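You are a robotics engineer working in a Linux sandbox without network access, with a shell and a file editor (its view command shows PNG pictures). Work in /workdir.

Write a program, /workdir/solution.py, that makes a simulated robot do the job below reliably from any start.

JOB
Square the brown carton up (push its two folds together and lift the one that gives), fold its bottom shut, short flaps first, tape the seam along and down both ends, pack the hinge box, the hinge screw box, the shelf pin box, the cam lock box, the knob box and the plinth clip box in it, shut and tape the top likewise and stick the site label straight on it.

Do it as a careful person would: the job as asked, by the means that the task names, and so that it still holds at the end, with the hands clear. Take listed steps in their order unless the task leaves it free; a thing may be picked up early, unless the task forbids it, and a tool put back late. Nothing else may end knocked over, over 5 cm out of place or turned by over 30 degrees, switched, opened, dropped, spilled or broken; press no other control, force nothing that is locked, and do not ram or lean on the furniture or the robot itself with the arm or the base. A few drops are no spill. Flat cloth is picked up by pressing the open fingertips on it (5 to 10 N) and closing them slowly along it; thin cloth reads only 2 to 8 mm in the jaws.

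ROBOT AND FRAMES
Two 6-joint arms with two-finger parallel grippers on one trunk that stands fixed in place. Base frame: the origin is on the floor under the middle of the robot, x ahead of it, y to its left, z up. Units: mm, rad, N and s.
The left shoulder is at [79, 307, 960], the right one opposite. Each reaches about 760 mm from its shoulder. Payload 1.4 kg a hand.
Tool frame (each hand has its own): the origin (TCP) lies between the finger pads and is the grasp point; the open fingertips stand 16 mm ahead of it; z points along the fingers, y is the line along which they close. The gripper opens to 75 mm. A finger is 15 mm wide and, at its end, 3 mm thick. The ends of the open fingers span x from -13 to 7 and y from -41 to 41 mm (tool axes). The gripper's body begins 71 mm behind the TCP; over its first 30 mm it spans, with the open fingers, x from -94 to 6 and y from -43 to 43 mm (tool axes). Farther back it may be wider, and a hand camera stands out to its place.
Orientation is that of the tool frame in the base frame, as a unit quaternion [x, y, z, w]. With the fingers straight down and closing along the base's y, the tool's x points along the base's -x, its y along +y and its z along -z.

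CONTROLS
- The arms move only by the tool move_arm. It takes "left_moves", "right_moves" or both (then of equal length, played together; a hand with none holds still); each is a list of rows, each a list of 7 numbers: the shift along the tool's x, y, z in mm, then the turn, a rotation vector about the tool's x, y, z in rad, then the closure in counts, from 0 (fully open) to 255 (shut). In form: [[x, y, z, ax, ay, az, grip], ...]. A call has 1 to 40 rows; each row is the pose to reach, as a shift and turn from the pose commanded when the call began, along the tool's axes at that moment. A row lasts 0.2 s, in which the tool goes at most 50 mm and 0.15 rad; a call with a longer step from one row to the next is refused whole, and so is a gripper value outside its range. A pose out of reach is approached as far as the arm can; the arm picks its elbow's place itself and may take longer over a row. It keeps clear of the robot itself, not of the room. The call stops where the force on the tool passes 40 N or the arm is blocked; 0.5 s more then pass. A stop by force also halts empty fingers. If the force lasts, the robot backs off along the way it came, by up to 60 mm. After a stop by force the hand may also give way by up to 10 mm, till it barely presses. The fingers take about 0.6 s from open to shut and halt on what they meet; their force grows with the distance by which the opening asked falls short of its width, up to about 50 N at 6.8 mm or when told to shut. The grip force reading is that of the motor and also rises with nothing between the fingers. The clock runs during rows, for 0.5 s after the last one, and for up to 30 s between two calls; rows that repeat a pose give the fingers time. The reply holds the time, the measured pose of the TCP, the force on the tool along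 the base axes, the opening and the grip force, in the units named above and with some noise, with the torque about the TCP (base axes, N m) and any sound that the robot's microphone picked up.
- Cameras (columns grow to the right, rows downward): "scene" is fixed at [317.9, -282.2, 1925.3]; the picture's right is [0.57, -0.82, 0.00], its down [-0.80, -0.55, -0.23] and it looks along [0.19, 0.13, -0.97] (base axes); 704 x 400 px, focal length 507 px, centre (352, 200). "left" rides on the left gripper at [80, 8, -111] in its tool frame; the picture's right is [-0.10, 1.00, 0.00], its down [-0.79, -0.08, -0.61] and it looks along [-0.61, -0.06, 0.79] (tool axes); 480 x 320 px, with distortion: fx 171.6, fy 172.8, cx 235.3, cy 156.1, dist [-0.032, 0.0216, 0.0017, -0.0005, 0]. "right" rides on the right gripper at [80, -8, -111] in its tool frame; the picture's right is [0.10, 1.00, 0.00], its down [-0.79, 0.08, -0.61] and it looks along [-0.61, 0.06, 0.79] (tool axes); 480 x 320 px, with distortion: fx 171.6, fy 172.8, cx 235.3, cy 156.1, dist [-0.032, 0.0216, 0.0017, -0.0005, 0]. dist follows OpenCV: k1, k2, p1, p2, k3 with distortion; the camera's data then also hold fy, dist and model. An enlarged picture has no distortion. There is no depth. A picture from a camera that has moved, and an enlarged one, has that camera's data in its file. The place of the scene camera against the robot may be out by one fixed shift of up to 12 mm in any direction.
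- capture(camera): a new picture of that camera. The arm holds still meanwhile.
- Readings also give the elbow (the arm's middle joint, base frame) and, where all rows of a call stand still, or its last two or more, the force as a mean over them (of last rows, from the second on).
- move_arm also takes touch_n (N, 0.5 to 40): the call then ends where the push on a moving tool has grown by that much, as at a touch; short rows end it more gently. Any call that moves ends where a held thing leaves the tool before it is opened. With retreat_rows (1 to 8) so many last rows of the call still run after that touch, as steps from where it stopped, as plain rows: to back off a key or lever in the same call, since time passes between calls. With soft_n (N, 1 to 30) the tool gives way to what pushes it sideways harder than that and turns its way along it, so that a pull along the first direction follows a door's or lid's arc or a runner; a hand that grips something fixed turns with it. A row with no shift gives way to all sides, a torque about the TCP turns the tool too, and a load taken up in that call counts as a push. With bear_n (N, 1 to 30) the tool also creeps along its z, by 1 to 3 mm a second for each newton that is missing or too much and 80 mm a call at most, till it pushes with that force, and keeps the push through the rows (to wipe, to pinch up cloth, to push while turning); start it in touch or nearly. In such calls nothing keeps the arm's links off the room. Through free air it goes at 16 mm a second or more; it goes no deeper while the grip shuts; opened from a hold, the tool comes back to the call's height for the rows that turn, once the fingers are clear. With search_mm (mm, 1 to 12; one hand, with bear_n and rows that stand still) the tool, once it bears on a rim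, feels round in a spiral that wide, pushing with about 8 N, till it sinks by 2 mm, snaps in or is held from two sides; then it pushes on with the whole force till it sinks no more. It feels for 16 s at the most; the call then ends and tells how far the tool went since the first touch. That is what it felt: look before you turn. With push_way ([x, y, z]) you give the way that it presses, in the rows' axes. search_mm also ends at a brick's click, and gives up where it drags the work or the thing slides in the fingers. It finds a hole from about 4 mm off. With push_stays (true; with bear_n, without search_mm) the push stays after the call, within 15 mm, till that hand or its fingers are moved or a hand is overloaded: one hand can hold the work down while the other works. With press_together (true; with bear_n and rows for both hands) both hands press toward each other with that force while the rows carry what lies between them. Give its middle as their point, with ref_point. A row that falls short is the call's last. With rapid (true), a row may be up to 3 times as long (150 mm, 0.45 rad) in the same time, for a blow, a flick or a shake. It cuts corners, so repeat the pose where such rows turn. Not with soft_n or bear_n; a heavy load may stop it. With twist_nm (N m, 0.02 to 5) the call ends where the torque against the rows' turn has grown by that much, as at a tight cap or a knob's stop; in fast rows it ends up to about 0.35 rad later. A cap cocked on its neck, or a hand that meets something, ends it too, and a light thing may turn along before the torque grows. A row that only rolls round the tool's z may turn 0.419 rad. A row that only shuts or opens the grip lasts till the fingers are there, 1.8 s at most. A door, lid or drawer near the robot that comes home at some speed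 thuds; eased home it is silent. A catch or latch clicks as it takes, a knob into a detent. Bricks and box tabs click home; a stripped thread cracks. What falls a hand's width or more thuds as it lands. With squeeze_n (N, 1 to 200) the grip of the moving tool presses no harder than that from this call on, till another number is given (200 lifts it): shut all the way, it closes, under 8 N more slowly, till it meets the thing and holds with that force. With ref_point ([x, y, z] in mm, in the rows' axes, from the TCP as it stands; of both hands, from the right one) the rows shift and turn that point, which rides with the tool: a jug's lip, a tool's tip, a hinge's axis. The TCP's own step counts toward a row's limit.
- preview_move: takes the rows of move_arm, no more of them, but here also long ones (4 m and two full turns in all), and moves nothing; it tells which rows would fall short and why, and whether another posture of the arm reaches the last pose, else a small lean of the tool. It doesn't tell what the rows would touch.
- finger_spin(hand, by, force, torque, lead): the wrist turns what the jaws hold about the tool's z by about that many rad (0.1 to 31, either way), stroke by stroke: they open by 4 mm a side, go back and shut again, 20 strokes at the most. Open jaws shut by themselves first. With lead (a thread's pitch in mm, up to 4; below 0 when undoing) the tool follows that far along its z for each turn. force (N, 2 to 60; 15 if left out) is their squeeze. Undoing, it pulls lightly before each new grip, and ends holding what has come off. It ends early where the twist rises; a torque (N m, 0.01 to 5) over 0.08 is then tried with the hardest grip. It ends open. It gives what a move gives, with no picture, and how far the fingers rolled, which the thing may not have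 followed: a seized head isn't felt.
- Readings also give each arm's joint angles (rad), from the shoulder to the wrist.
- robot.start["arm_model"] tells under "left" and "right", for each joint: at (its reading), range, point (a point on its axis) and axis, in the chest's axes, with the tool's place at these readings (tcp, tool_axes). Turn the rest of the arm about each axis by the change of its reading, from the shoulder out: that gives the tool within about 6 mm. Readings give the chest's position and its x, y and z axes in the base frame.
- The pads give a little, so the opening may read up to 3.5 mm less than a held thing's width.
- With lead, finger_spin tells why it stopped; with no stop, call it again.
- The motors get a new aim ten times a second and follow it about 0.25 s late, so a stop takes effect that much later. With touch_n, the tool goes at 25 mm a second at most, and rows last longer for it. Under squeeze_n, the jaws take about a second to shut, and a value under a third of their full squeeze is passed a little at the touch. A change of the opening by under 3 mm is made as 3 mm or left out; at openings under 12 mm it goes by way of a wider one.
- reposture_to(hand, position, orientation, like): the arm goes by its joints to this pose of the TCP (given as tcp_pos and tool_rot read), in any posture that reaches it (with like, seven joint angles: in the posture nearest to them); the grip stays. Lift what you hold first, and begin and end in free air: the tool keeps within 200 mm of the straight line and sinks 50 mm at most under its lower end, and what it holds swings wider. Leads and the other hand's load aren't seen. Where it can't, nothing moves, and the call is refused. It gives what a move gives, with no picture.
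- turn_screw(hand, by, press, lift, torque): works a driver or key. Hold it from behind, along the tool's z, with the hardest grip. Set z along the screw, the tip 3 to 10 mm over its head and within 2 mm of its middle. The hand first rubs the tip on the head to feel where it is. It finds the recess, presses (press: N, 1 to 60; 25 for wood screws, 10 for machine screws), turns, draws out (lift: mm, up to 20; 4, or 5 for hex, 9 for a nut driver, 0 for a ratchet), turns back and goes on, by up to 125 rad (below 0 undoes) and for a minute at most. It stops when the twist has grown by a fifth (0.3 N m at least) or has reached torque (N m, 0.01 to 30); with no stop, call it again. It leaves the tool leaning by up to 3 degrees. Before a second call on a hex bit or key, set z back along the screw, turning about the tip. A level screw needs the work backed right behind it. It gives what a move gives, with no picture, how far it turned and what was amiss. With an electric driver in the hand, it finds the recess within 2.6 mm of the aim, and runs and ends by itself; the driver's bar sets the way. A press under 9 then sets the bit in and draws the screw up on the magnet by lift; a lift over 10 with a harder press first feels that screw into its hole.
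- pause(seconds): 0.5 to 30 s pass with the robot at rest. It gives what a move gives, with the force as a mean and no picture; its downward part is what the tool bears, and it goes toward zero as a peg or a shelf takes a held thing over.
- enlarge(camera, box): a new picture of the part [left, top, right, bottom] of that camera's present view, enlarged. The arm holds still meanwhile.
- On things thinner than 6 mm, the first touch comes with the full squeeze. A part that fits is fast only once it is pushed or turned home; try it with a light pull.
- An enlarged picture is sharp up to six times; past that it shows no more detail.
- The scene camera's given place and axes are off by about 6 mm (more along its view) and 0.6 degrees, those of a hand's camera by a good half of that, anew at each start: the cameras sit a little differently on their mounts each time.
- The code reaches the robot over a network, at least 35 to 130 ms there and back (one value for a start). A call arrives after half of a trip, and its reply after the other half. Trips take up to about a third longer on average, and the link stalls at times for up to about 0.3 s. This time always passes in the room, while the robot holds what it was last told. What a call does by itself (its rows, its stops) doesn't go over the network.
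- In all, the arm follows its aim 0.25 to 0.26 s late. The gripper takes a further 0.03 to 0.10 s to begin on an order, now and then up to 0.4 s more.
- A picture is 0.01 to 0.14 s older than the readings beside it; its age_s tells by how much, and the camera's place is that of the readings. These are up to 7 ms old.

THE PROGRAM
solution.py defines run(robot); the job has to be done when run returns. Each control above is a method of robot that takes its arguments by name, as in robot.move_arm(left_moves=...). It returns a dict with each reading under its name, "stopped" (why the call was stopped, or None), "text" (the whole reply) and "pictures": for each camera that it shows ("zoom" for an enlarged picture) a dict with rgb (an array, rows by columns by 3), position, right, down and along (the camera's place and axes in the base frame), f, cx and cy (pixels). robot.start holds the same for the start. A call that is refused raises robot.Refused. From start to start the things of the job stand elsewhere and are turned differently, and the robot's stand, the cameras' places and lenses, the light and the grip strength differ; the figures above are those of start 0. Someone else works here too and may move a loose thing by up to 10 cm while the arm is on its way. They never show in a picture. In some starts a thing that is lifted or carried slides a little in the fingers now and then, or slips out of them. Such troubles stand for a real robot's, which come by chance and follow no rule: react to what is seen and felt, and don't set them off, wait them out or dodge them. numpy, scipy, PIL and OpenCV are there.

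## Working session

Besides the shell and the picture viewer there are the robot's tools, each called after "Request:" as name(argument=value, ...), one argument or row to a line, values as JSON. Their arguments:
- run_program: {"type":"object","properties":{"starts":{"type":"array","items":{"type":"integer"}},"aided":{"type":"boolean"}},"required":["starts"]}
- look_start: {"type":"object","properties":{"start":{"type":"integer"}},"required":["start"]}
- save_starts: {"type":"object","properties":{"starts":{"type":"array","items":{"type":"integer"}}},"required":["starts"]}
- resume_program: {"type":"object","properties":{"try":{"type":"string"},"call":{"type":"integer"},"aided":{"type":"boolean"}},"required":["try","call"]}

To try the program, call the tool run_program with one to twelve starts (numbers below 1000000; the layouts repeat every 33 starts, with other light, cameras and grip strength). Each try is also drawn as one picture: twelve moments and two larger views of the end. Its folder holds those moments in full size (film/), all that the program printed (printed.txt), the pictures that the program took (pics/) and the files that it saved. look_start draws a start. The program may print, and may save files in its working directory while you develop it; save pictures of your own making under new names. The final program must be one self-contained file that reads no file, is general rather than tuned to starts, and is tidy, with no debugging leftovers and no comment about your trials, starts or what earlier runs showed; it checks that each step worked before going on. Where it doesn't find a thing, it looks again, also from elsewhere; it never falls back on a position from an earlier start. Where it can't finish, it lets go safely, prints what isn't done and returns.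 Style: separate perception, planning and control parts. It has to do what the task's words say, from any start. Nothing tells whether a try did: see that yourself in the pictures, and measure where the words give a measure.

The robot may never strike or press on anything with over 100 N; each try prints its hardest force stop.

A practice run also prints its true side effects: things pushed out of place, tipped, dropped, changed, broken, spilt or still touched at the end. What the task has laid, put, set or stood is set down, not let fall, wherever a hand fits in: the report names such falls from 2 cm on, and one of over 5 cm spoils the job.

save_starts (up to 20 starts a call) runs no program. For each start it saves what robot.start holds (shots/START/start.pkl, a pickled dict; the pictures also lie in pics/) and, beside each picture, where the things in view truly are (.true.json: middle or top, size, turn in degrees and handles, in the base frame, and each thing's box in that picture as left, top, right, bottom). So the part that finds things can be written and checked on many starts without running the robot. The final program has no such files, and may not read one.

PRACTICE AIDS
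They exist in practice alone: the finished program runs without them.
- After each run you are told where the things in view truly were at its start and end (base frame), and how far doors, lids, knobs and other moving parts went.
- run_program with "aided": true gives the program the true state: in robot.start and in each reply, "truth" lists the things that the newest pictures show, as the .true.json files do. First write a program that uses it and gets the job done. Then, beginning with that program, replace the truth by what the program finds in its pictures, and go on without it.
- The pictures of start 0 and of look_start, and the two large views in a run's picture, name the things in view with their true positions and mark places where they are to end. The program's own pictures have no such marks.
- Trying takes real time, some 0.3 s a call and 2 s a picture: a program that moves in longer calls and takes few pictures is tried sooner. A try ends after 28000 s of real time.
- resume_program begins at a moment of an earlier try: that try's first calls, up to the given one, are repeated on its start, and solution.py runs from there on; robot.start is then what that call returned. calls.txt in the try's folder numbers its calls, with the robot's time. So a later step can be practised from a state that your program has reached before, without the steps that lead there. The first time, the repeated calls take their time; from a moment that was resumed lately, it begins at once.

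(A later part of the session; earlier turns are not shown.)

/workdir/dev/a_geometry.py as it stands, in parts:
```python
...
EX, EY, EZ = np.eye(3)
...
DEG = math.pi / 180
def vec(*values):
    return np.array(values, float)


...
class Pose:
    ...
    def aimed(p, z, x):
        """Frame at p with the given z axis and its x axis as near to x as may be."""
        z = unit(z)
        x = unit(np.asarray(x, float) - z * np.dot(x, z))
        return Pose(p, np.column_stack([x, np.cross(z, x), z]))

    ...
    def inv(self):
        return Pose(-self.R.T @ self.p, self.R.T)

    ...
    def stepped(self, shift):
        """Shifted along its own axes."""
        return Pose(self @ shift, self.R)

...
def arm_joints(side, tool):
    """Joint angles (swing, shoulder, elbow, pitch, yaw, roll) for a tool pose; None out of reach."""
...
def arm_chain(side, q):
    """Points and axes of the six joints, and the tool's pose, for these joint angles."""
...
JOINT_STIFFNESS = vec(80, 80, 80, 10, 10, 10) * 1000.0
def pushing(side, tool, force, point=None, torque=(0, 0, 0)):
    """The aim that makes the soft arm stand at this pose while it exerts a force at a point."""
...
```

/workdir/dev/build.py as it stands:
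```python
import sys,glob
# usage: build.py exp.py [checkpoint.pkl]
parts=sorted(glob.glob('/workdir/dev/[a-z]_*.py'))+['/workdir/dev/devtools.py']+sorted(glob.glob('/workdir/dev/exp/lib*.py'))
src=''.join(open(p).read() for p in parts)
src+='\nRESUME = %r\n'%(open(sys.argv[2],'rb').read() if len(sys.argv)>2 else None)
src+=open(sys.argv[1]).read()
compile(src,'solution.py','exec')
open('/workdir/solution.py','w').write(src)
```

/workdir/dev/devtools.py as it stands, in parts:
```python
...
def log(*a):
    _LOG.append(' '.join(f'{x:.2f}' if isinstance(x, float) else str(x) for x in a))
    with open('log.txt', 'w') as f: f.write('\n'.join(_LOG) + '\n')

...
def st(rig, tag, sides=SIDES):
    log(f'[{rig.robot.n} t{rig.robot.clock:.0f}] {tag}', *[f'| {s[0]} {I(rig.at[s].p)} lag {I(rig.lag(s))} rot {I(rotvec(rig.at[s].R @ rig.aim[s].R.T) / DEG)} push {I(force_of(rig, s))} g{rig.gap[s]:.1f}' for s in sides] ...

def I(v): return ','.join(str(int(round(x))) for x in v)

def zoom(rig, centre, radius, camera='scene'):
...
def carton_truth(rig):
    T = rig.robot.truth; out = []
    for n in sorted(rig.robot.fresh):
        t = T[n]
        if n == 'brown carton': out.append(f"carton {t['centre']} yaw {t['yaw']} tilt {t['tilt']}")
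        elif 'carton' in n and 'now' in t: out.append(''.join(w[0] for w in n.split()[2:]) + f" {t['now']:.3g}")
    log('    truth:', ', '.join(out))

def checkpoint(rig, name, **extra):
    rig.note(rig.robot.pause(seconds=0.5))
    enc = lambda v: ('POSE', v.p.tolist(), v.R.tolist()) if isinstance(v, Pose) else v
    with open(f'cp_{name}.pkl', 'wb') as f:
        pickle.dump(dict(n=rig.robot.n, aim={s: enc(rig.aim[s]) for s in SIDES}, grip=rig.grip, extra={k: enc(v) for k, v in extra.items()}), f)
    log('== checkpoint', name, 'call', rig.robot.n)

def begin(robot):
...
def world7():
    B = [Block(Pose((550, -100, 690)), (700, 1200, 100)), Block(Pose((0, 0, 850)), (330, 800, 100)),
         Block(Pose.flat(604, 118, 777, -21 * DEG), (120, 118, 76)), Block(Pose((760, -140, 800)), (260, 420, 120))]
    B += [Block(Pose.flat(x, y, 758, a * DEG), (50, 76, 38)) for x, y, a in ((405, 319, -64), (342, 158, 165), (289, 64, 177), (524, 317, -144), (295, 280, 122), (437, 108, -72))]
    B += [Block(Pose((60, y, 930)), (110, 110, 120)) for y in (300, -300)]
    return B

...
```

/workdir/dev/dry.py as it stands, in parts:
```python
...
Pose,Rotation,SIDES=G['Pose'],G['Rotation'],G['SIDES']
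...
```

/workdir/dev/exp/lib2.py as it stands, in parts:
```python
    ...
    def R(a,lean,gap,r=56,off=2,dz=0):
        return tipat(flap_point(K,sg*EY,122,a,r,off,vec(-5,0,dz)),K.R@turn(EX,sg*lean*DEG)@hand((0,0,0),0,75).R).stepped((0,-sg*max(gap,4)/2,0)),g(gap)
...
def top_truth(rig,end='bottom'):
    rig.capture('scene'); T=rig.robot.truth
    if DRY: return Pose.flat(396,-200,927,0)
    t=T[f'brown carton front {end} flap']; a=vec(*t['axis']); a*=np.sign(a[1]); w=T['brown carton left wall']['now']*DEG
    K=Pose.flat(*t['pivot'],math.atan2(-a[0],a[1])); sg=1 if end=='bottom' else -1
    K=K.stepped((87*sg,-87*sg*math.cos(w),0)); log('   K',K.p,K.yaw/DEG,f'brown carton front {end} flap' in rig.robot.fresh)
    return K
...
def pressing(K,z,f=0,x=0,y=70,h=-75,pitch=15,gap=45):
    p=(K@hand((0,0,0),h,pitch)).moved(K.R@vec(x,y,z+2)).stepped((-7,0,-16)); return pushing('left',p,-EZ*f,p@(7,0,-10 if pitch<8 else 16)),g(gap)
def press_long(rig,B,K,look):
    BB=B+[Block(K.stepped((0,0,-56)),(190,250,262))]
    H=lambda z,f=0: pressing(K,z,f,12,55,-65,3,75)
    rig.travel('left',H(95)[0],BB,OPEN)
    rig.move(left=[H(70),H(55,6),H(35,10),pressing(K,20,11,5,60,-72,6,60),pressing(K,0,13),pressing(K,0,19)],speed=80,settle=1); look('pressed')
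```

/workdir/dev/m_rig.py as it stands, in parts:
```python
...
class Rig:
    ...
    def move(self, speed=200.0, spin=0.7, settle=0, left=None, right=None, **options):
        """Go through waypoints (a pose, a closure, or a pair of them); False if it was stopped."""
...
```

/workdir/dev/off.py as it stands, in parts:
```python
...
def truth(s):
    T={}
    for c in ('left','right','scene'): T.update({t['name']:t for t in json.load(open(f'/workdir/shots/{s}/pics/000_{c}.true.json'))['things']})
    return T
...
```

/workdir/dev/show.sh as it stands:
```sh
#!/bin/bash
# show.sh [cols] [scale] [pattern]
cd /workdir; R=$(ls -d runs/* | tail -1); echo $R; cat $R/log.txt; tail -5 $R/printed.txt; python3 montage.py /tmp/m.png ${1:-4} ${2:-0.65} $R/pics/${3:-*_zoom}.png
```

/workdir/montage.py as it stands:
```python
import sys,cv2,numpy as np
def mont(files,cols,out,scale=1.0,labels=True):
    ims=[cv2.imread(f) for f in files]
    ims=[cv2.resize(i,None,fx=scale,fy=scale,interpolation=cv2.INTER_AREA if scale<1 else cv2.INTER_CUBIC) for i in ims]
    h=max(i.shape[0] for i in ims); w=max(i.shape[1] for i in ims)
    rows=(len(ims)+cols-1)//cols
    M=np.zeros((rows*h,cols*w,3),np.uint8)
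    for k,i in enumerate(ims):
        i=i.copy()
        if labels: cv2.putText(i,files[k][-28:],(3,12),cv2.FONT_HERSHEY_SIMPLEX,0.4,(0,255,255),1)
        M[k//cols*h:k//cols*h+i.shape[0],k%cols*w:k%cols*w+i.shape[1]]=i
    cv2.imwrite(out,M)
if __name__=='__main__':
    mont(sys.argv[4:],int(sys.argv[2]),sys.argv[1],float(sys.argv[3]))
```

View /tmp/m.png

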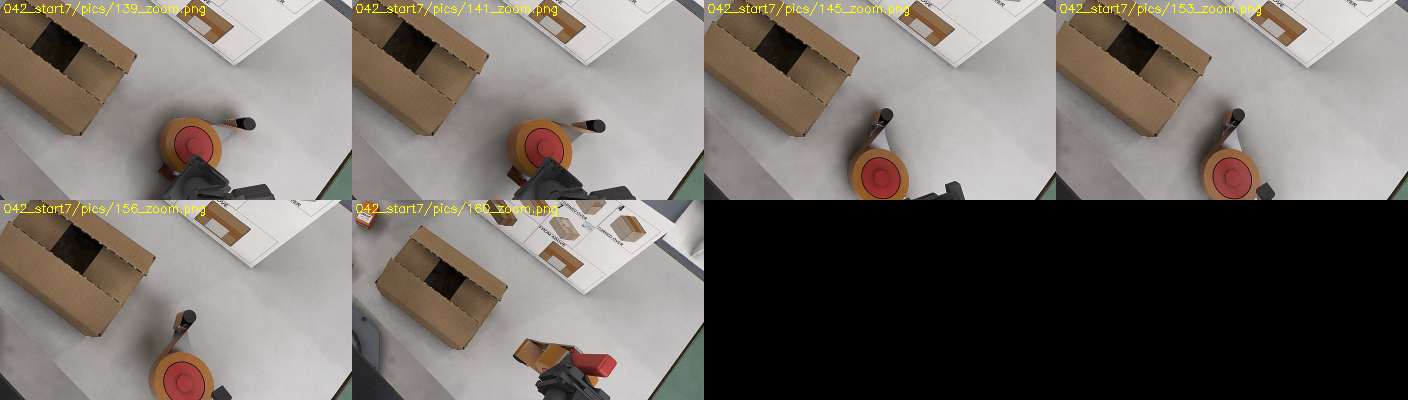

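View /tmp/n.png

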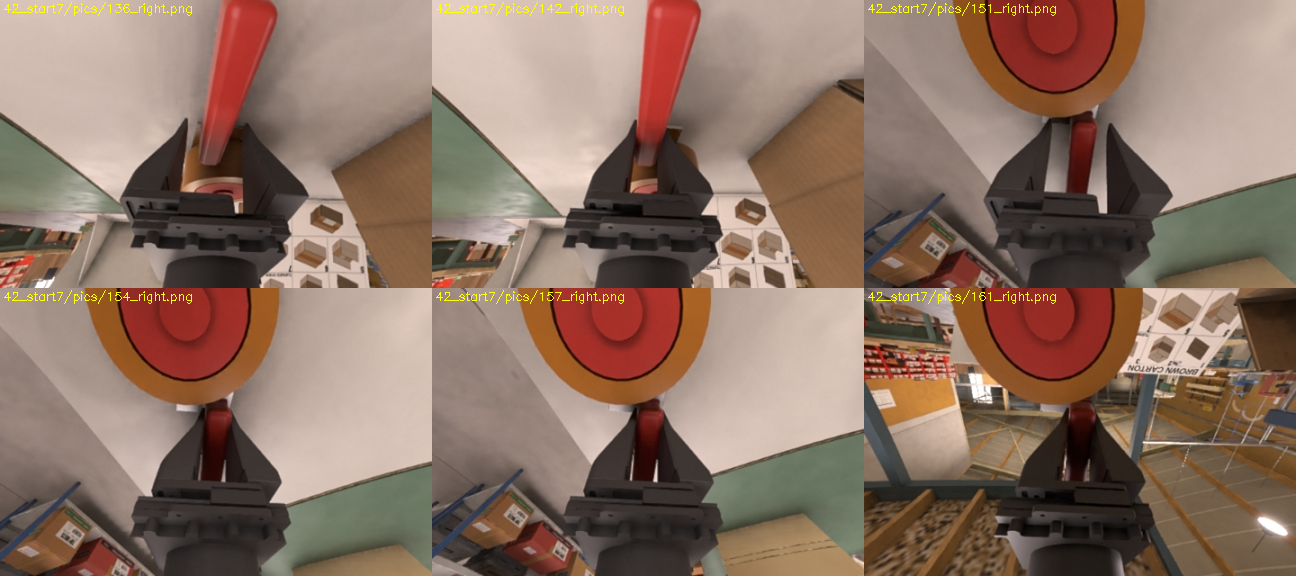

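```bash
cd /workdir/dev
cat > exp/lib3.py <<'E'
def gun_at(K,held,y,z,th,fy=0,fz=0,x=0):
    h=math.cos(th*DEG)*EY+math.sin(th*DEG)*EZ
    G=(K@Pose.aimed((x,y,z),-EX,-h)).stepped((-137,56,0)); tool=G@held.inv(); roller=G@(137,-56,0); W=EZ*4.5
    return pushing('right',tool,W+K.R@vec(0,fy,fz),roller,np.cross(G@(10,0,0)-roller,W))
def gun_log(rig,K,held):
    G=K.inv()@rig.at['right']@held; r=G@(137,-56,0)
    s='right'; q=arm_joints(s,rig.at[s]); dq=arm_joints(s,rig.aim[s])-q; pts,ax,_=arm_chain(s,q); w=vec(1,1,1,4,4,4)
    tau=dq*JOINT_STIFFNESS-np.cross(ax,K@G@(10,0,0)-pts)@(EZ*4.5)
    f=K.R.T@np.linalg.lstsq(np.cross(ax,K@r-pts)*w[:,None],tau*w,rcond=None)[0]
    t=rig.robot.truth.get('red tape gun')
    log('    roller',I(r),'th',round(math.atan2(-G.R[2,0],-G.R[1,0])/DEG),'push',f, 'true-read',I(K.inv()@t['centre']-G.p) if t and 'red tape gun' in rig.robot.fresh else '')
E
cat > exp/g2.py <<'E'
def run(robot):
    rig,X=begin(robot); K=X['K']; held=X['held']
    B=world7()
    def look(tag,p=(400,-230,920),r=170):
        st(rig,tag); zoom(rig,p,r); carton_truth(rig); gun_log(rig,K,held)
    press_long(rig,B,K,look); K=top_truth(rig); log(rig.robot.truth.get('red tape gun'))
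    checkpoint(rig,'pressed',held=held,K=K)
    A=lambda *a,**k: gun_at(K,held,*a,**k)
    rig.move(right=[A(-190,20,82),A(-165,-48,82)],speed=100,settle=1); look('before')
    rig.move(right=[A(-136,-48,82),A(-136,-48,82,3)],speed=40,settle=1); look('touch')
    rig.move(right=[A(-136,0,82,3)],speed=40,settle=1); look('up')
    rig.move(right=[A(-132,10,80,2,-1),A(-124,14,78,2,-3),A(-60,14,70,2,-5)],speed=40,settle=1); look('top')
    rig.move(right=[A(0,14,65,2,-5)],speed=40,settle=1); look('mid'); zoom(rig,K@(0,-70,0),80)
    checkpoint(rig,'mid',held=held,K=K)
E
python3 build.py exp/g2.py ../runs/042_start7/cp_hang.pkl && python3 dry.py
```

```text
dry ok 21 s
```

Request:
resume_program(
  try="042_start7",
  call=125,
  aided=true,
)

```text
start 7: the program ran to its end; ended at 206 s after 18 calls; force stops 0; side effects: site carton back bottom is still touched; site carton front bottom is still touched; site tape gun is still touched; picture: runs/043_start7/film.png
truly, at the start (base frame, mm): brown carton middle [411.0, -120.0, 742.0], turned -90.0 degrees; hinge box middle [405.0, 319.0, 758.0], turned -64.0 degrees; brown carton inside top [366.0, -120.0, 828.0], turned -90.0 degrees; hinge screw box middle [342.0, 158.0, 756.0], turned 165.0 degrees; shelf pin box middle [289.0, 64.0, 754.0], turned 177.0 degrees; cam lock box middle [524.0, 317.0, 757.0], turned -144.0 degrees; knob box middle [295.0, 280.0, 759.0], turned 122.0 degrees; plinth clip box middle [437.0, 108.0, 757.0], turned -72.0 degrees; site label middle [580.0, 127.0, 815.0], turned -111.0 degrees; brown carton left bottom flap middle [321.0, -84.0, 749.0], turned to 0.0 degrees (shut 90.0, open 0.0); brown carton front bottom flap middle [317.0, -119.0, 742.0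], turned to 0.0 degrees (shut 90.0, open 0.0); brown carton left wall middle [411.0, -85.0, 749.0], turned to 2.0 degrees (shut 90.0, open 0.0); brown carton back bottom flap middle [316.0, -289.0, 752.0], turned to 0.0 degrees (shut 90.0, open 0.0); brown carton left top flap middle [501.0, -86.0, 749.0], turned to 0.0 degrees (shut 90.0, open 0.0); brown carton front top flap middle [505.0, -121.0, 742.0], turned to 0.0 degrees (shut 90.0, open 0.0); brown carton back wall middle [410.0, -290.0, 752.0], turned to 178.0 degrees (shut 90.0, open 0.0)
truly, at the end (base frame, mm): brown carton middle [321.0, -127.0, 876.0], turned -81.0 degrees; hinge box middle [405.0, 319.0, 758.0], turned -64.0 degrees; brown carton inside top [406.0, -113.0, 921.0], turned -81.0 degrees; shelf pin box middle [289.0, 64.0, 754.0], turned 177.0 degrees; cam lock box middle [524.0, 317.0, 757.0], turned -144.0 degrees; knob box middle [295.0, 280.0, 759.0], turned 122.0 degrees; plinth clip box middle [437.0, 108.0, 757.0], turned -72.0 degrees; site label middle [580.0, 127.0, 815.0], turned -111.0 degrees; brown carton front bottom flap middle [363.0, -120.0, 927.0], turned to 89.9 degrees (shut 90.0, open 0.0); red tape gun middle [408.0, -204.0, 1061.0], turned -88.0 degrees; brown carton back bottom flap middle [450.0, -113.0, 927.0], turned to 90.4 degrees (shut 90.0, open 0.0); brown carton left bottom flap middle [393.0, -39.0, 923.0], turned to 90.8 degrees (shut 90.0, open 0.0); brown carton right bottom flap middle [421.0, -194.0, 920.0], turned to 93.6 degrees (shut 90.0, open 0.0); brown carton back wall middle [493.0, -106.0, 876.0], turned to 92.3 degrees (shut 90.0, open 0.0); brown carton left wall middle [388.0, 4.0, 876.0], turned to 87.7 degrees (shut 90.0, open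 0.0); brown carton right wall middle [426.0, -237.0, 876.0], turned to 87.7 degrees (shut 90.0, open 0.0)
truly, parts that move: brown carton left bottom flap turns from 90 (shut) to 0 (open) degrees: 0 at the start, 0 to 90.8 on the way, 90.8 at the end; brown carton front bottom flap turns from 90 (shut) to 0 (open) degrees: 0 at the start, 0 to 89.9 on the way, 89.9 at the end; brown carton left wall turns from 90 (shut) to 0 (open) degrees: 2 at the start, 2 to 88.5 on the way, 87.7 at the end; brown carton back bottom flap turns from 90 (shut) to 0 (open) degrees: 0 at the start, 0 to 90.4 on the way, 90.4 at the end; brown carton left top flap turns from 90 (shut) to 0 (open) degrees: 0 at the start, 0 to 0.2 on the way, 0.2 at the end; brown carton front top flap turns from 90 (shut) to 0 (open) degrees: 0 at the start, 0 to 0 on the way, 0 at the end; brown carton back wall turns from 90 (shut) to 0 (open) degrees: 178 at the start, 91.5 to 178 on the way, 92.3 at the end; brown carton right wall turns from 90 (shut) to 0 (open) degrees: 88.5 at the start, 87.7 to 88.5 on the way, 87.7 at the end
```

```bash
cd /workdir/dev; ./show.sh 3 0.62
```

```text
runs/043_start7
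[127 t189] pressed | l 384,-102,927 lag 71,-80,144 rot -25,-24,-2 push 1,-1,-18 g45.2 | r 442,-465,1048 lag -8,5,-32 rot 4,6,-1 push 1,0,4 g21.8
    truth: carton [324.0, -189.0, 876.0] yaw -81.0 tilt 90, bbf 90.4, bw 92.3, fbf 89.1, lbf 90.7, ltf 0.2, lw 87.7, rbf 93.6
    roller -9,-224,-57 th 95 push [ 0.6  0.1 -0.9] true-read 5,-3,5
   K [ 410.4 -178.6  927. ] 9.18 True
{'name': 'red tape gun', 'centre': [443.0, -480.0, 1007.0], 'size': [307.0, 125.0, 58.0], 'yaw': 130.0, 'tilt': 88, 'foot_top_z': [850.0, 1164.0], 'handles': [[446.0, -466.0, 1101.0]]}
== checkpoint pressed call 131
[132 t193] before | l 384,-102,926 lag 71,-80,144 rot -25,-24,-2 push 1,-1,-18 g44.9 | r 439,-358,1066 lag -7,0,-42 rot 3,8,-1 push 1,0,4 g21.8
    truth: carton [324.0, -189.0, 876.0] yaw -81.0 tilt 90, bbf 90.4, bw 92.3, fbf 89.3, lbf 90.7, ltf 0.2, lw 87.7, rbf 93.6
    roller -1,-167,-47 th 82 push [ 1.2  0.1 -1. ] true-read 7,1,6
[134 t196] touch | l 384,-102,926 lag 71,-80,144 rot -25,-24,-2 push 1,-1,-18 g44.9 | r 433,-319,1065 lag -6,-9,-35 rot 0,7,-2 push 1,2,3 g21.8
    truth: carton [324.0, -189.0, 876.0] yaw -81.0 tilt 90, bbf 90.4, bw 92.3, fbf 89.4, lbf 90.7, ltf 0.2, lw 87.7, rbf 93.6
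    roller -1,-121,-48 th 84 push [ 1.1  1.7 -1.3] true-read 5,-3,5
[136 t198] up | l 384,-102,926 lag 71,-80,144 rot -25,-24,-2 push 1,-1,-18 g44.9 | r 433,-320,1108 lag -4,-10,-40 rot 0,7,-3 push -1,2,4 g21.8
    truth: carton [324.0, -189.0, 876.0] yaw -81.0 tilt 90, bbf 90.4, bw 92.3, fbf 89.5, lbf 90.7, ltf 0.2, lw 87.7, rbf 93.6
    roller -3,-121,-4 th 84 push [-0.3  1.7  0.5] true-read 6,-3,5
   !! 138 move_arm heard: rip
[138 t202] top | l 383,-101,926 lag 71,-79,144 rot -25,-24,-2 push 1,-2,-19 g44.9 | r 409,-245,1091 lag -5,-43,-32 rot -11,6,-8 push -2,9,3 g21.8
    truth: carton [323.0, -187.0, 876.0] yaw -82.0 tilt 90, bbf 90.4, bw 92.3, fbf 89.5, lbf 90.8, ltf 0.2, lw 87.7, rbf 93.6
    roller -40,-111,-14 th 63 push [-0.7  7.3 -0.6] true-read 10,-4,4
[140 t205] mid | l 385,-100,926 lag 72,-78,144 rot -24,-24,-2 push 1,-3,-19 g45.2 | r 397,-166,1085 lag -6,-40,-40 rot -13,6,-6 push 1,8,4 g21.8
    truth: carton [321.0, -127.0, 876.0] yaw -81.0 tilt 90, bbf 90.4, bw 92.3, fbf 89.8, lbf 90.8, lw 87.7, rbf 93.6, rw 87.7
    roller -39,-50,-14 th 57 push [-0.4  6.3 -0.2] true-read 11,-2,4
== checkpoint mid call 143
```

View /tmp/m.png

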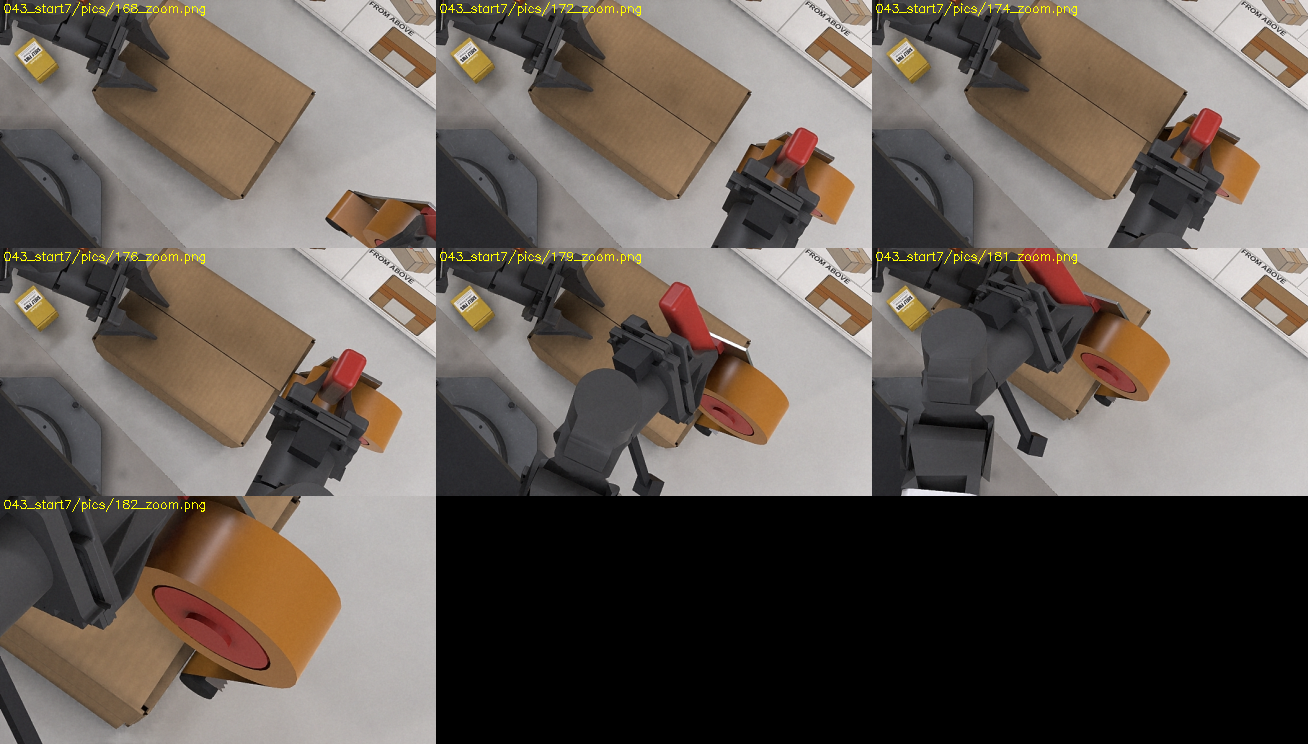

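```bash
cd /workdir/dev; cat > exp/g3.py <<'E'
def run(robot):
    rig,X=begin(robot); K=X['K']; held=X['held']
    def look(tag,p=(400,-260,940),r=130):
        log(tag); zoom(rig,p,r); gun_log(rig,K,held); t=rig.robot.truth['red tape gun']; log('     ',I(K.inv()@t['centre']),I(K.inv()@t['handles'][0]),t['foot_top_z'],rig.robot.truth['brown carton']['centre'])
    A=lambda *a,**k: gun_at(K,held,*a,**k,x=-8)
    rig.move(right=[A(-190,20,82),A(-155,-48,82)],speed=100)
    rig.move(right=[A(-121,-48,82),A(-121,-48,82,3.5)],speed=40,settle=1); look('touch')
    for z,f in ((-20,3),(10,2),(35,0),(60,0),(90,0)):
        rig.move(right=[A(-121,z,82,f)],speed=40,settle=1); look(f'up {z}')
    for y in (-70,-20,20):
        rig.move(right=[A(y,70,70)],speed=40,settle=1); look(f'along {y}')
    checkpoint(rig,'air',held=held,K=K)
E
python3 build.py exp/g3.py ../runs/043_start7/cp_pressed.pkl && python3 dry.py 2>&1 | tail -1
```

```text
KeyError: 'red tape gun'
```

Request:
resume_program(
  try="043_start7",
  call=131,
  aided=true,
)

```text
start 7: the program ran to its end; ended at 213 s after 21 calls; force stops 0; side effects: site carton back bottom is still touched; site carton front bottom is still touched; site tape gun is still touched; picture: runs/044_start7/film.png
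truly, at the start (base frame, mm): brown carton middle [411.0, -120.0, 742.0], turned -90.0 degrees; hinge box middle [405.0, 319.0, 758.0], turned -64.0 degrees; brown carton inside top [366.0, -120.0, 828.0], turned -90.0 degrees; hinge screw box middle [342.0, 158.0, 756.0], turned 165.0 degrees; shelf pin box middle [289.0, 64.0, 754.0], turned 177.0 degrees; cam lock box middle [524.0, 317.0, 757.0], turned -144.0 degrees; knob box middle [295.0, 280.0, 759.0], turned 122.0 degrees; plinth clip box middle [437.0, 108.0, 757.0], turned -72.0 degrees; site label middle [580.0, 127.0, 815.0], turned -111.0 degrees; brown carton left bottom flap middle [321.0, -84.0, 749.0], turned to 0.0 degrees (shut 90.0, open 0.0); brown carton front bottom flap middle [317.0, -119.0, 742.0], turned to 0.0 degrees (shut 90.0, open 0.0); brown carton left wall middle [411.0, -85.0, 749.0], turned to 2.0 degrees (shut 90.0, open 0.0); brown carton back bottom flap middle [316.0, -289.0, 752.0], turned to 0.0 degrees (shut 90.0, open 0.0); brown carton left top flap middle [501.0, -86.0, 749.0], turned to 0.0 degrees (shut 90.0, open 0.0); brown carton front top flap middle [505.0, -121.0, 742.0], turned to 0.0 degrees (shut 90.0, open 0.0); brown carton back wall middle [410.0, -290.0, 752.0], turned to 178.0 degrees (shut 90.0, open 0.0)
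truly, at the end (base frame, mm): brown carton middle [324.0, -189.0, 876.0], turned -81.0 degrees; hinge box middle [405.0, 319.0, 758.0], turned -64.0 degrees; brown carton inside top [410.0, -175.0, 921.0], turned -81.0 degrees; shelf pin box middle [289.0, 64.0, 754.0], turned 177.0 degrees; cam lock box middle [524.0, 317.0, 757.0], turned -144.0 degrees; knob box middle [295.0, 280.0, 759.0], turned 122.0 degrees; plinth clip box middle [437.0, 108.0, 757.0], turned -72.0 degrees; site label middle [580.0, 127.0, 815.0], turned -111.0 degrees; brown carton left bottom flap middle [396.0, -101.0, 923.0], turned to 90.8 degrees (shut 90.0, open 0.0); red tape gun middle [409.0, -162.0, 1149.0], turned -70.0 degrees; brown carton front bottom flap middle [367.0, -182.0, 927.0], turned to 89.5 degrees (shut 90.0, open 0.0); brown carton left wall middle [391.0, -58.0, 876.0], turned to 87.7 degrees (shut 90.0, open 0.0); brown carton back bottom flap middle [454.0, -175.0, 927.0], turned to 90.4 degrees (shut 90.0, open 0.0); brown carton back wall middle [497.0, -168.0, 876.0], turned to 92.3 degrees (shut 90.0, open 0.0); brown carton right bottom flap middle [424.0, -256.0, 920.0], turned to 93.6 degrees (shut 90.0, open 0.0); brown carton left top flap middle [391.0, -58.0, 786.0], turned to 0.2 degrees (shut 90.0, open 0.0)
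truly, parts that move: brown carton left bottom flap turns from 90 (shut) to 0 (open) degrees: 0 at the start, 0 to 90.8 on the way, 90.8 at the end; brown carton front bottom flap turns from 90 (shut) to 0 (open) degrees: 0 at the start, 0 to 89.5 on the way, 89.5 at the end; brown carton left wall turns from 90 (shut) to 0 (open) degrees: 2 at the start, 2 to 88.5 on the way, 87.7 at the end; brown carton back bottom flap turns from 90 (shut) to 0 (open) degrees: 0 at the start, 0 to 90.4 on the way, 90.4 at the end; brown carton left top flap turns from 90 (shut) to 0 (open) degrees: 0 at the start, 0 to 0.2 on the way, 0.2 at the end; brown carton front top flap turns from 90 (shut) to 0 (open) degrees: 0 at the start, 0 to 0 on the way, 0 at the end; brown carton back wall turns from 90 (shut) to 0 (open) degrees: 178 at the start, 91.5 to 178 on the way, 92.3 at the end; brown carton right wall turns from 90 (shut) to 0 (open) degrees: 88.5 at the start, 88.5 to 88.5 on the way, 88.5 at the end
```

```bash
cd /workdir/dev; ./show.sh 3 0.62
```

```text
runs/044_start7
touch
    roller -6,-119,-45 th 82 push [ 0.6  3.4 -0.9] true-read 5,-3,5
      -2,-159,104 -8,-125,192 [866.0, 1195.0] [324.0, -189.0, 876.0]
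up -20
    roller -10,-119,-22 th 82 push [ 0.3  2.9 -0. ] true-read 5,-3,5
      -4,-160,126 -10,-126,214 [889.0, 1216.0] [324.0, -189.0, 876.0]
up 10
    roller -6,-110,13 th 84 push [ 0.   0.8 -0.6] true-read 5,-1,5
      -2,-151,160 -10,-119,249 [924.0, 1250.0] [324.0, -189.0, 876.0]
up 35
    roller -6,-120,39 th 82 push [ 0.7 -0.2 -1.1] true-read 6,0,4
      -2,-156,187 -11,-122,276 [950.0, 1278.0] [324.0, -189.0, 876.0]
up 60
    roller -6,-119,62 th 82 push [-0.3 -0.2 -0.1] true-read 5,-1,4
      -3,-157,210 -10,-122,299 [973.0, 1301.0] [324.0, -189.0, 876.0]
up 90
    roller -6,-120,93 th 82 push [-0.3 -0.1 -0.1] true-read 5,0,5
      -3,-157,241 -10,-122,329 [1004.0, 1332.0] [324.0, -189.0, 876.0]
along -70
    roller -10,-68,72 th 71 push [ 2.  -0.7 -1.7] true-read 7,1,5
      -3,-74,225 -10,-21,304 [985.0, 1318.0] [324.0, -189.0, 876.0]
along -20
    roller -11,-21,70 th 70 push [ 0.8 -0.  -0.7] true-read 8,1,5
      -2,-24,222 -10,31,300 [982.0, 1316.0] [324.0, -189.0, 876.0]
along 20
    roller -8,21,70 th 70 push [-0.2 -0.1  0.1] true-read 9,2,4
      1,17,222 -6,69,300 [982.0, 1316.0] [324.0, -189.0, 876.0]
== checkpoint air call 152
```

View /tmp/m.png

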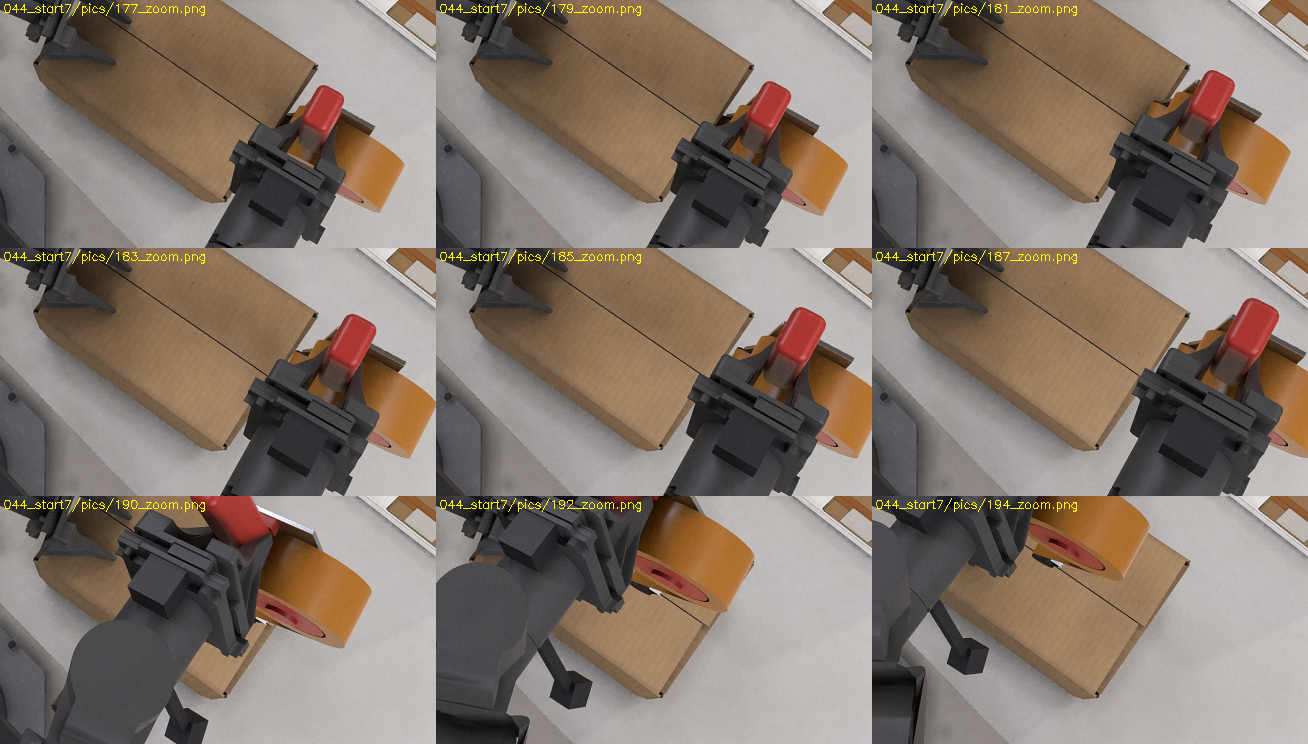

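```bash
cd /workdir/dev; cat > exp/g3.py <<'E'
def run(robot):
    rig,X=begin(robot); K=X['K']; held=X['held']
    def look(tag,p=(420,-250,930),r=75):
        log(tag); zoom(rig,p,r); gun_log(rig,K,held)
    A=lambda *a,**k: gun_at(K,held,*a,**k,x=-8)
    for th,f in ((82,8),(60,3),(45,3),(60,8)):
        log('trial',th,f)
        rig.move(right=[A(-95,50,th)],speed=100)
        rig.move(right=[A(-95,8,th),A(-95,8,th,0,-f)],speed=60,settle=1); gun_log(rig,K,held)
        rig.move(right=[A(-45,8,th,0,-f)],speed=40,settle=1); gun_log(rig,K,held)
        rig.move(right=[A(5,8,th,0,-f)],speed=40,settle=1); look('rolled')
        rig.move(right=[A(5,8,th),A(30,60,70)],speed=60,settle=1); look('lifted')
E
python3 build.py exp/g3.py ../runs/044_start7/cp_air.pkl && python3 dry.py 2>&1 | tail -1
```

```text
dry ok 45 s
```

Request:
resume_program(
  try="044_start7",
  call=152,
  aided=true,
)

```text
start 7: the program ran to its end; ended at 260 s after 29 calls; force stops 0; side effects: site carton back bottom is still touched; site carton front bottom is still touched; site tape gun is still touched; picture: runs/045_start7/film.png
truly, at the start (base frame, mm): brown carton middle [411.0, -120.0, 742.0], turned -90.0 degrees; hinge box middle [405.0, 319.0, 758.0], turned -64.0 degrees; brown carton inside top [366.0, -120.0, 828.0], turned -90.0 degrees; hinge screw box middle [342.0, 158.0, 756.0], turned 165.0 degrees; shelf pin box middle [289.0, 64.0, 754.0], turned 177.0 degrees; cam lock box middle [524.0, 317.0, 757.0], turned -144.0 degrees; knob box middle [295.0, 280.0, 759.0], turned 122.0 degrees; plinth clip box middle [437.0, 108.0, 757.0], turned -72.0 degrees; site label middle [580.0, 127.0, 815.0], turned -111.0 degrees; brown carton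 left bottom flap middle [321.0, -84.0, 749.0], turned to 0.0 degrees (shut 90.0, open 0.0); brown carton front bottom flap middle [317.0, -119.0, 742.0], turned to 0.0 degrees (shut 90.0, open 0.0); brown carton left wall middle [411.0, -85.0, 749.0], turned to 2.0 degrees (shut 90.0, open 0.0); brown carton back bottom flap middle [316.0, -289.0, 752.0], turned to 0.0 degrees (shut 90.0, open 0.0); brown carton left top flap middle [501.0, -86.0, 749.0], turned to 0.0 degrees (shut 90.0, open 0.0); brown carton front top flap middle [505.0, -121.0, 742.0], turned to 0.0 degrees (shut 90.0, open 0.0); brown carton back wall middle [410.0, -290.0, 752.0], turned to 178.0 degrees (shut 90.0, open 0.0)
truly, at the end (base frame, mm): brown carton middle [328.0, -188.0, 876.0], turned -81.0 degrees; hinge box middle [405.0, 319.0, 758.0], turned -64.0 degrees; hinge screw box middle [342.0, 158.0, 756.0], turned 165.0 degrees; shelf pin box middle [289.0, 64.0, 754.0], turned 177.0 degrees; cam lock box middle [524.0, 317.0, 757.0], turned -144.0 degrees; knob box middle [295.0, 280.0, 759.0], turned 122.0 degrees; plinth clip box middle [437.0, 108.0, 757.0], turned -72.0 degrees; site label middle [580.0, 127.0, 815.0], turned -111.0 degrees; brown carton left bottom flap middle [401.0, -100.0, 922.0], turned to 90.9 degrees (shut 90.0, open 0.0); red tape gun middle [407.0, -151.0, 1139.0], turned -71.0 degrees; brown carton left wall middle [396.0, -57.0, 876.0], turned to 87.7 degrees (shut 90.0, open 0.0); brown carton front bottom flap middle [371.0, -181.0, 927.0], turned to 90.3 degrees (shut 90.0, open 0.0); brown carton back bottom flap middle [458.0, -174.0, 927.0], turned to 90.4 degrees (shut 90.0, open 0.0); brown carton back wall middle [501.0, -167.0, 876.0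], turned to 92.3 degrees (shut 90.0, open 0.0); brown carton right bottom flap middle [428.0, -255.0, 920.0], turned to 93.6 degrees (shut 90.0, open 0.0); brown carton front top flap middle [329.0, -188.0, 783.0], turned to 0.3 degrees (shut 90.0, open 0.0)
truly, parts that move: brown carton left bottom flap turns from 90 (shut) to 0 (open) degrees: 0 at the start, 0 to 90.9 on the way, 90.9 at the end; brown carton front bottom flap turns from 90 (shut) to 0 (open) degrees: 0 at the start, 0 to 90.3 on the way, 90.3 at the end; brown carton left wall turns from 90 (shut) to 0 (open) degrees: 2 at the start, 2 to 87.8 on the way, 87.7 at the end; brown carton back bottom flap turns from 90 (shut) to 0 (open) degrees: 0 at the start, 0 to 90.4 on the way, 90.4 at the end; brown carton left top flap turns from 90 (shut) to 0 (open) degrees: 0 at the start, 0 to 0 on the way, 0 at the end; brown carton front top flap turns from 90 (shut) to 0 (open) degrees: 0 at the start, 0 to 3.2 on the way, 0.3 at the end; brown carton back wall turns from 90 (shut) to 0 (open) degrees: 178 at the start, 92.2 to 178 on the way, 92.3 at the end; brown carton right bottom flap turns from 90 (shut) to 0 (open) degrees: 93.6 at the start, 93.6 to 93.6 on the way, 93.6 at the end
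```

```bash
cd /workdir/dev; ./show.sh 4 0.5
```

```text
runs/045_start7
trial 82 8
   !! 154 move_arm heard: rip
    roller -7,-95,12 th 82 push [ 1.3  0.1 -9.4] true-read 7,-1,7
   !! 155 move_arm heard: rip
    roller -6,-59,12 th 80 push [ 0.4  1.2 -8.7] true-read 8,-2,7
   !! 156 move_arm heard: rip, rip
rolled
    roller -6,-11,12 th 79 push [ 0.7  1.3 -9.3] true-read 8,-3,7
lifted
    roller -7,33,62 th 71 push [ 0.4 -0.3 -0.5] true-read 9,2,4
trial 60 3
   !! 161 move_arm heard: snap
    roller -9,-94,7 th 60 push [ 0.5 -0.3 -3.1] true-read 10,3,6
    roller -13,-51,6 th 59 push [ 0.9  0.1 -3.4] true-read 11,2,5
rolled
    roller -12,0,6 th 59 push [ 0.6  0.2 -3.2] true-read 12,1,5
lifted
    roller -6,33,59 th 70 push [-1.4  0.1  0.8] true-read 9,2,4
trial 45 3
   !! 169 move_arm heard: rip
    roller -12,-93,2 th 45 push [ 1.5 -1.  -2.8] true-read 13,6,5
    roller -12,-48,2 th 45 push [-0.7  0.7 -1.2] true-read 13,5,5
   !! 171 move_arm the left forearm leant on something, up to 9 N
rolled
    roller -17,-8,2 th 45 push [ 0.9  0.7 -1.2] true-read 14,3,5
   !! 173 move_arm the left forearm leant on something, up to 5 N | heard: snap
lifted
    roller -6,31,59 th 70 push [-1.2  0.2  0.8] true-read 9,3,4
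trial 60 8
   !! 176 move_arm heard: rip
    roller -11,-92,5 th 60 push [ 1.1 -0.6 -8.6] true-read 10,1,7
   !! 177 move_arm heard: rip
    roller -16,-61,4 th 57 push [-0.9  1.4 -6.9] true-read 11,1,7
   !! 178 move_arm heard: rip, rip
rolled
    roller -18,-13,4 th 57 push [ 0.7  0.8 -8.1] true-read 13,1,6
lifted
    roller -8,31,60 th 70 push [-0.2  0.1  0. ] true-read 9,3,4
```

View /tmp/m.png

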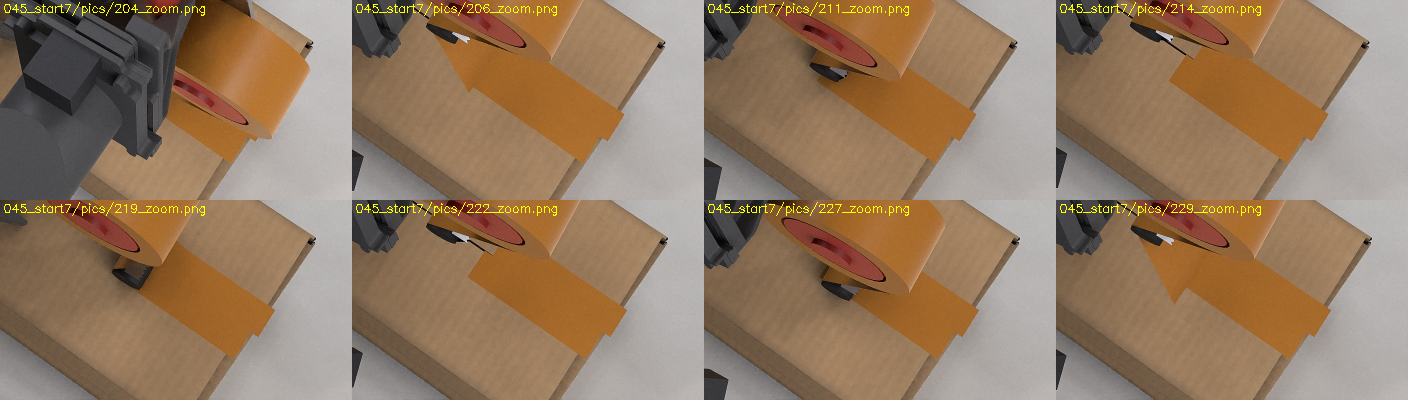

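```bash
cd /workdir/dev
cat > exp/g3.py <<'E'
def run(robot):
    rig,X=begin(robot); K=X['K']; held=X['held']
    def look(tag,p=(420,-240,930),r=75):
        log(tag); zoom(rig,p,r); gun_log(rig,K,held)
    A=lambda *a,**k: gun_at(K,held,*a,**k,x=-8); th=70
    rig.move(right=[A(-85,30,th)],speed=100); rig.move(right=[A(-85,9,th)],speed=20)
    for f in (1.5,2.5,3.5,4.5,5.5,6.5):
        rig.move(right=[A(-85,9,th,0,-f)],speed=15,settle=1); gun_log(rig,K,held)
    for y,f in ((-65,4),(-45,3),(-25,2),(-5,1)):
        rig.move(right=[A(y-20,9,th,1,-f),A(y,9,th,1,-f)],speed=25,settle=1); gun_log(rig,K,held)
    look('rolled')
    rig.move(right=[A(5,40,th)],speed=40,settle=1); look('lifted')
    rig.move(right=[A(30,25,th),A(35,9,th),A(35,9,th,0,-8)],speed=40,settle=1); look('again')
    rig.move(right=[A(35,9,th),A(35,20,th)],speed=40,settle=1); look('hover')
    rig.move(left=[pressing(K,0,5),pressing(K,30,0),pressing(K,40,0,y=200)],speed=100,settle=1); look('released',(400,-180,930),140); carton_truth(rig)
    for z in (30,45,60,80,110):
        rig.move(right=[A(35,z,th)],speed=40,settle=1); gun_log(rig,K,held)
    for t in (80,90,100,110):
        rig.move(right=[A(35,110,t)],speed=60,settle=1); gun_log(rig,K,held)
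    rig.move(right=[A(-260,110,90)],speed=150); look('end',(400,-180,930),140); carton_truth(rig)
E
python3 build.py exp/g3.py ../runs/044_start7/cp_air.pkl && python3 dry.py 2>&1 | tail -1
```

```text
dry ok 49 s
```

Request:
resume_program(
  try="044_start7",
  call=152,
  aided=true,
)

```text
start 7: the program ran to its end; ended at 263 s after 33 calls; force stops 0; side effects: site tape gun is still touched; picture: runs/046_start7/film.png
truly, at the start (base frame, mm): brown carton middle [411.0, -120.0, 742.0], turned -90.0 degrees; hinge box middle [405.0, 319.0, 758.0], turned -64.0 degrees; brown carton inside top [366.0, -120.0, 828.0], turned -90.0 degrees; hinge screw box middle [342.0, 158.0, 756.0], turned 165.0 degrees; shelf pin box middle [289.0, 64.0, 754.0], turned 177.0 degrees; cam lock box middle [524.0, 317.0, 757.0], turned -144.0 degrees; knob box middle [295.0, 280.0, 759.0], turned 122.0 degrees; plinth clip box middle [437.0, 108.0, 757.0], turned -72.0 degrees; site label middle [580.0, 127.0, 815.0], turned -111.0 degrees; brown carton left bottom flap middle [321.0, -84.0, 749.0], turned to 0.0 degrees (shut 90.0, open 0.0); brown carton front bottom flap middle [317.0, -119.0, 742.0], turned to 0.0 degrees (shut 90.0, open 0.0); brown carton left wall middle [411.0, -85.0, 749.0], turned to 2.0 degrees (shut 90.0, open 0.0); brown carton back bottom flap middle [316.0, -289.0, 752.0], turned to 0.0 degrees (shut 90.0, open 0.0); brown carton left top flap middle [501.0, -86.0, 749.0], turned to 0.0 degrees (shut 90.0, open 0.0); brown carton front top flap middle [505.0, -121.0, 742.0], turned to 0.0 degrees (shut 90.0, open 0.0); brown carton back wall middle [410.0, -290.0, 752.0], turned to 178.0 degrees (shut 90.0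, open 0.0)
truly, at the end (base frame, mm): brown carton middle [325.0, -189.0, 876.0], turned -81.0 degrees; hinge box middle [405.0, 319.0, 758.0], turned -64.0 degrees; brown carton inside top [411.0, -175.0, 921.0], turned -81.0 degrees; hinge screw box middle [342.0, 158.0, 756.0], turned 165.0 degrees; shelf pin box middle [289.0, 64.0, 754.0], turned 177.0 degrees; cam lock box middle [524.0, 317.0, 757.0], turned -144.0 degrees; knob box middle [295.0, 280.0, 759.0], turned 122.0 degrees; plinth clip box middle [437.0, 108.0, 757.0], turned -72.0 degrees; site label middle [580.0, 127.0, 815.0], turned -111.0 degrees; red tape gun middle [456.0, -493.0, 1185.0], turned -14.0 degrees; brown carton left wall middle [392.0, -58.0, 876.0], turned to 87.8 degrees (shut 90.0, open 0.0); brown carton left bottom flap middle [397.0, -101.0, 923.0], turned to 90.8 degrees (shut 90.0, open 0.0); brown carton front bottom flap middle [368.0, -182.0, 927.0], turned to 90.3 degrees (shut 90.0, open 0.0); brown carton back bottom flap middle [455.0, -175.0, 927.0], turned to 90.3 degrees (shut 90.0, open 0.0); brown carton back wall middle [498.0, -168.0, 876.0], turned to 92.2 degrees (shut 90.0, open 0.0); brown carton right bottom flap middle [425.0, -256.0, 920.0], turned to 93.6 degrees (shut 90.0, open 0.0)
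truly, parts that move: brown carton left bottom flap turns from 90 (shut) to 0 (open) degrees: 0 at the start, 0 to 90.9 on the way, 90.8 at the end; brown carton front bottom flap turns from 90 (shut) to 0 (open) degrees: 0 at the start, 0 to 90.3 on the way, 90.3 at the end; brown carton left wall turns from 90 (shut) to 0 (open) degrees: 2 at the start, 2 to 87.8 on the way, 87.8 at the end; brown carton back bottom flap turns from 90 (shut) to 0 (open) degrees: 0 at the start, 0 to 90.4 on the way, 90.3 at the end; brown carton left top flap turns from 90 (shut) to 0 (open) degrees: 0 at the start, 0 to 0 on the way, 0 at the end; brown carton front top flap turns from 90 (shut) to 0 (open) degrees: 0 at the start, 0 to 3.1 on the way, 2.1 at the end; brown carton back wall turns from 90 (shut) to 0 (open) degrees: 178 at the start, 92.2 to 178 on the way, 92.2 at the end; brown carton right bottom flap turns from 90 (shut) to 0 (open) degrees: 93.6 at the start, 93.6 to 93.6 on the way, 93.6 at the end
```

```bash
cd /workdir/dev; ./show.sh 3 0.6 | sed 's/true-read.*//'
```

```text
runs/046_start7
    roller -6,-85,11 th 70 push [ 0.1 -0.1 -1.8] 
    roller -9,-85,11 th 70 push [ 1.2 -0.3 -3.6] 
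    roller -8,-84,10 th 70 push [ 1.  -0.2 -4.5] 
   !! 158 move_arm heard: rip
    roller -7,-85,10 th 70 push [-0.  -0.1 -4.5] 
    roller -8,-85,9 th 70 push [ 0.2 -0.1 -5.7] 
    roller -8,-84,9 th 70 push [ 0.  -0.1 -6.6] 
   !! 161 move_arm heard: rip
    roller -8,-59,10 th 71 push [ 0.9  0.3 -4.8] 
   !! 162 move_arm heard: rip
    roller -5,-39,11 th 71 push [-0.5  0.5 -2.8] 
    roller -4,-18,11 th 71 push [-1.   0.6 -1.6] 
    roller -5,5,12 th 71 push [ 0.2  0.2 -1.4] 
rolled
    roller -5,5,12 th 71 push [ 0.2  0.2 -1.4] 
lifted
    roller -7,5,43 th 70 push [ 0.9 -0.2 -0.9] 
   !! 169 move_arm heard: snap, rip
again
    roller -9,34,10 th 70 push [ 0.6 -0.1 -8.5] 
hover
    roller -6,35,21 th 70 push [-0.9  0.2  0.4] 
released
    roller -6,35,21 th 70 push [-0.9  0.1  0.4] 
    truth: carton [325.0, -189.0, 876.0] yaw -81.0 tilt 90, bbf 90.3, bw 92.2, fbf 90.3, ftf 2.1, lbf 90.8, lw 87.8, rbf 93.6
    roller -6,36,30 th 70 push [-1.1  0.1  0.6] 
    roller -6,35,46 th 70 push [-0.9  0.1  0.3] 
    roller -7,36,61 th 70 push [ 0.  -0.1 -0.3] 
    roller -6,35,82 th 70 push [-0.5  0.   0. ] 
   !! 179 move_arm heard: snap
    roller -7,34,112 th 70 push [-0.1 -0.1 -0.2] 
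    roller -5,37,113 th 81 push [-0.3 -0.1 -0.1] 
    roller -5,36,113 th 90 push [-0.4 -0.  -0. ] 
    roller -7,35,113 th 100 push [ 0.4  0.1 -0.5] 
    roller -9,35,112 th 110 push [ 0.8  0.4 -0.7] 
end
    roller -7,-262,113 th 90 push [ 0.5  0.1 -0.7] 
    truth: carton [325.0, -189.0, 876.0] yaw -81.0 tilt 90, bbf 90.3, bw 92.2, fbf 90.3, lbf 90.8, lw 87.8, rbf 93.6
```

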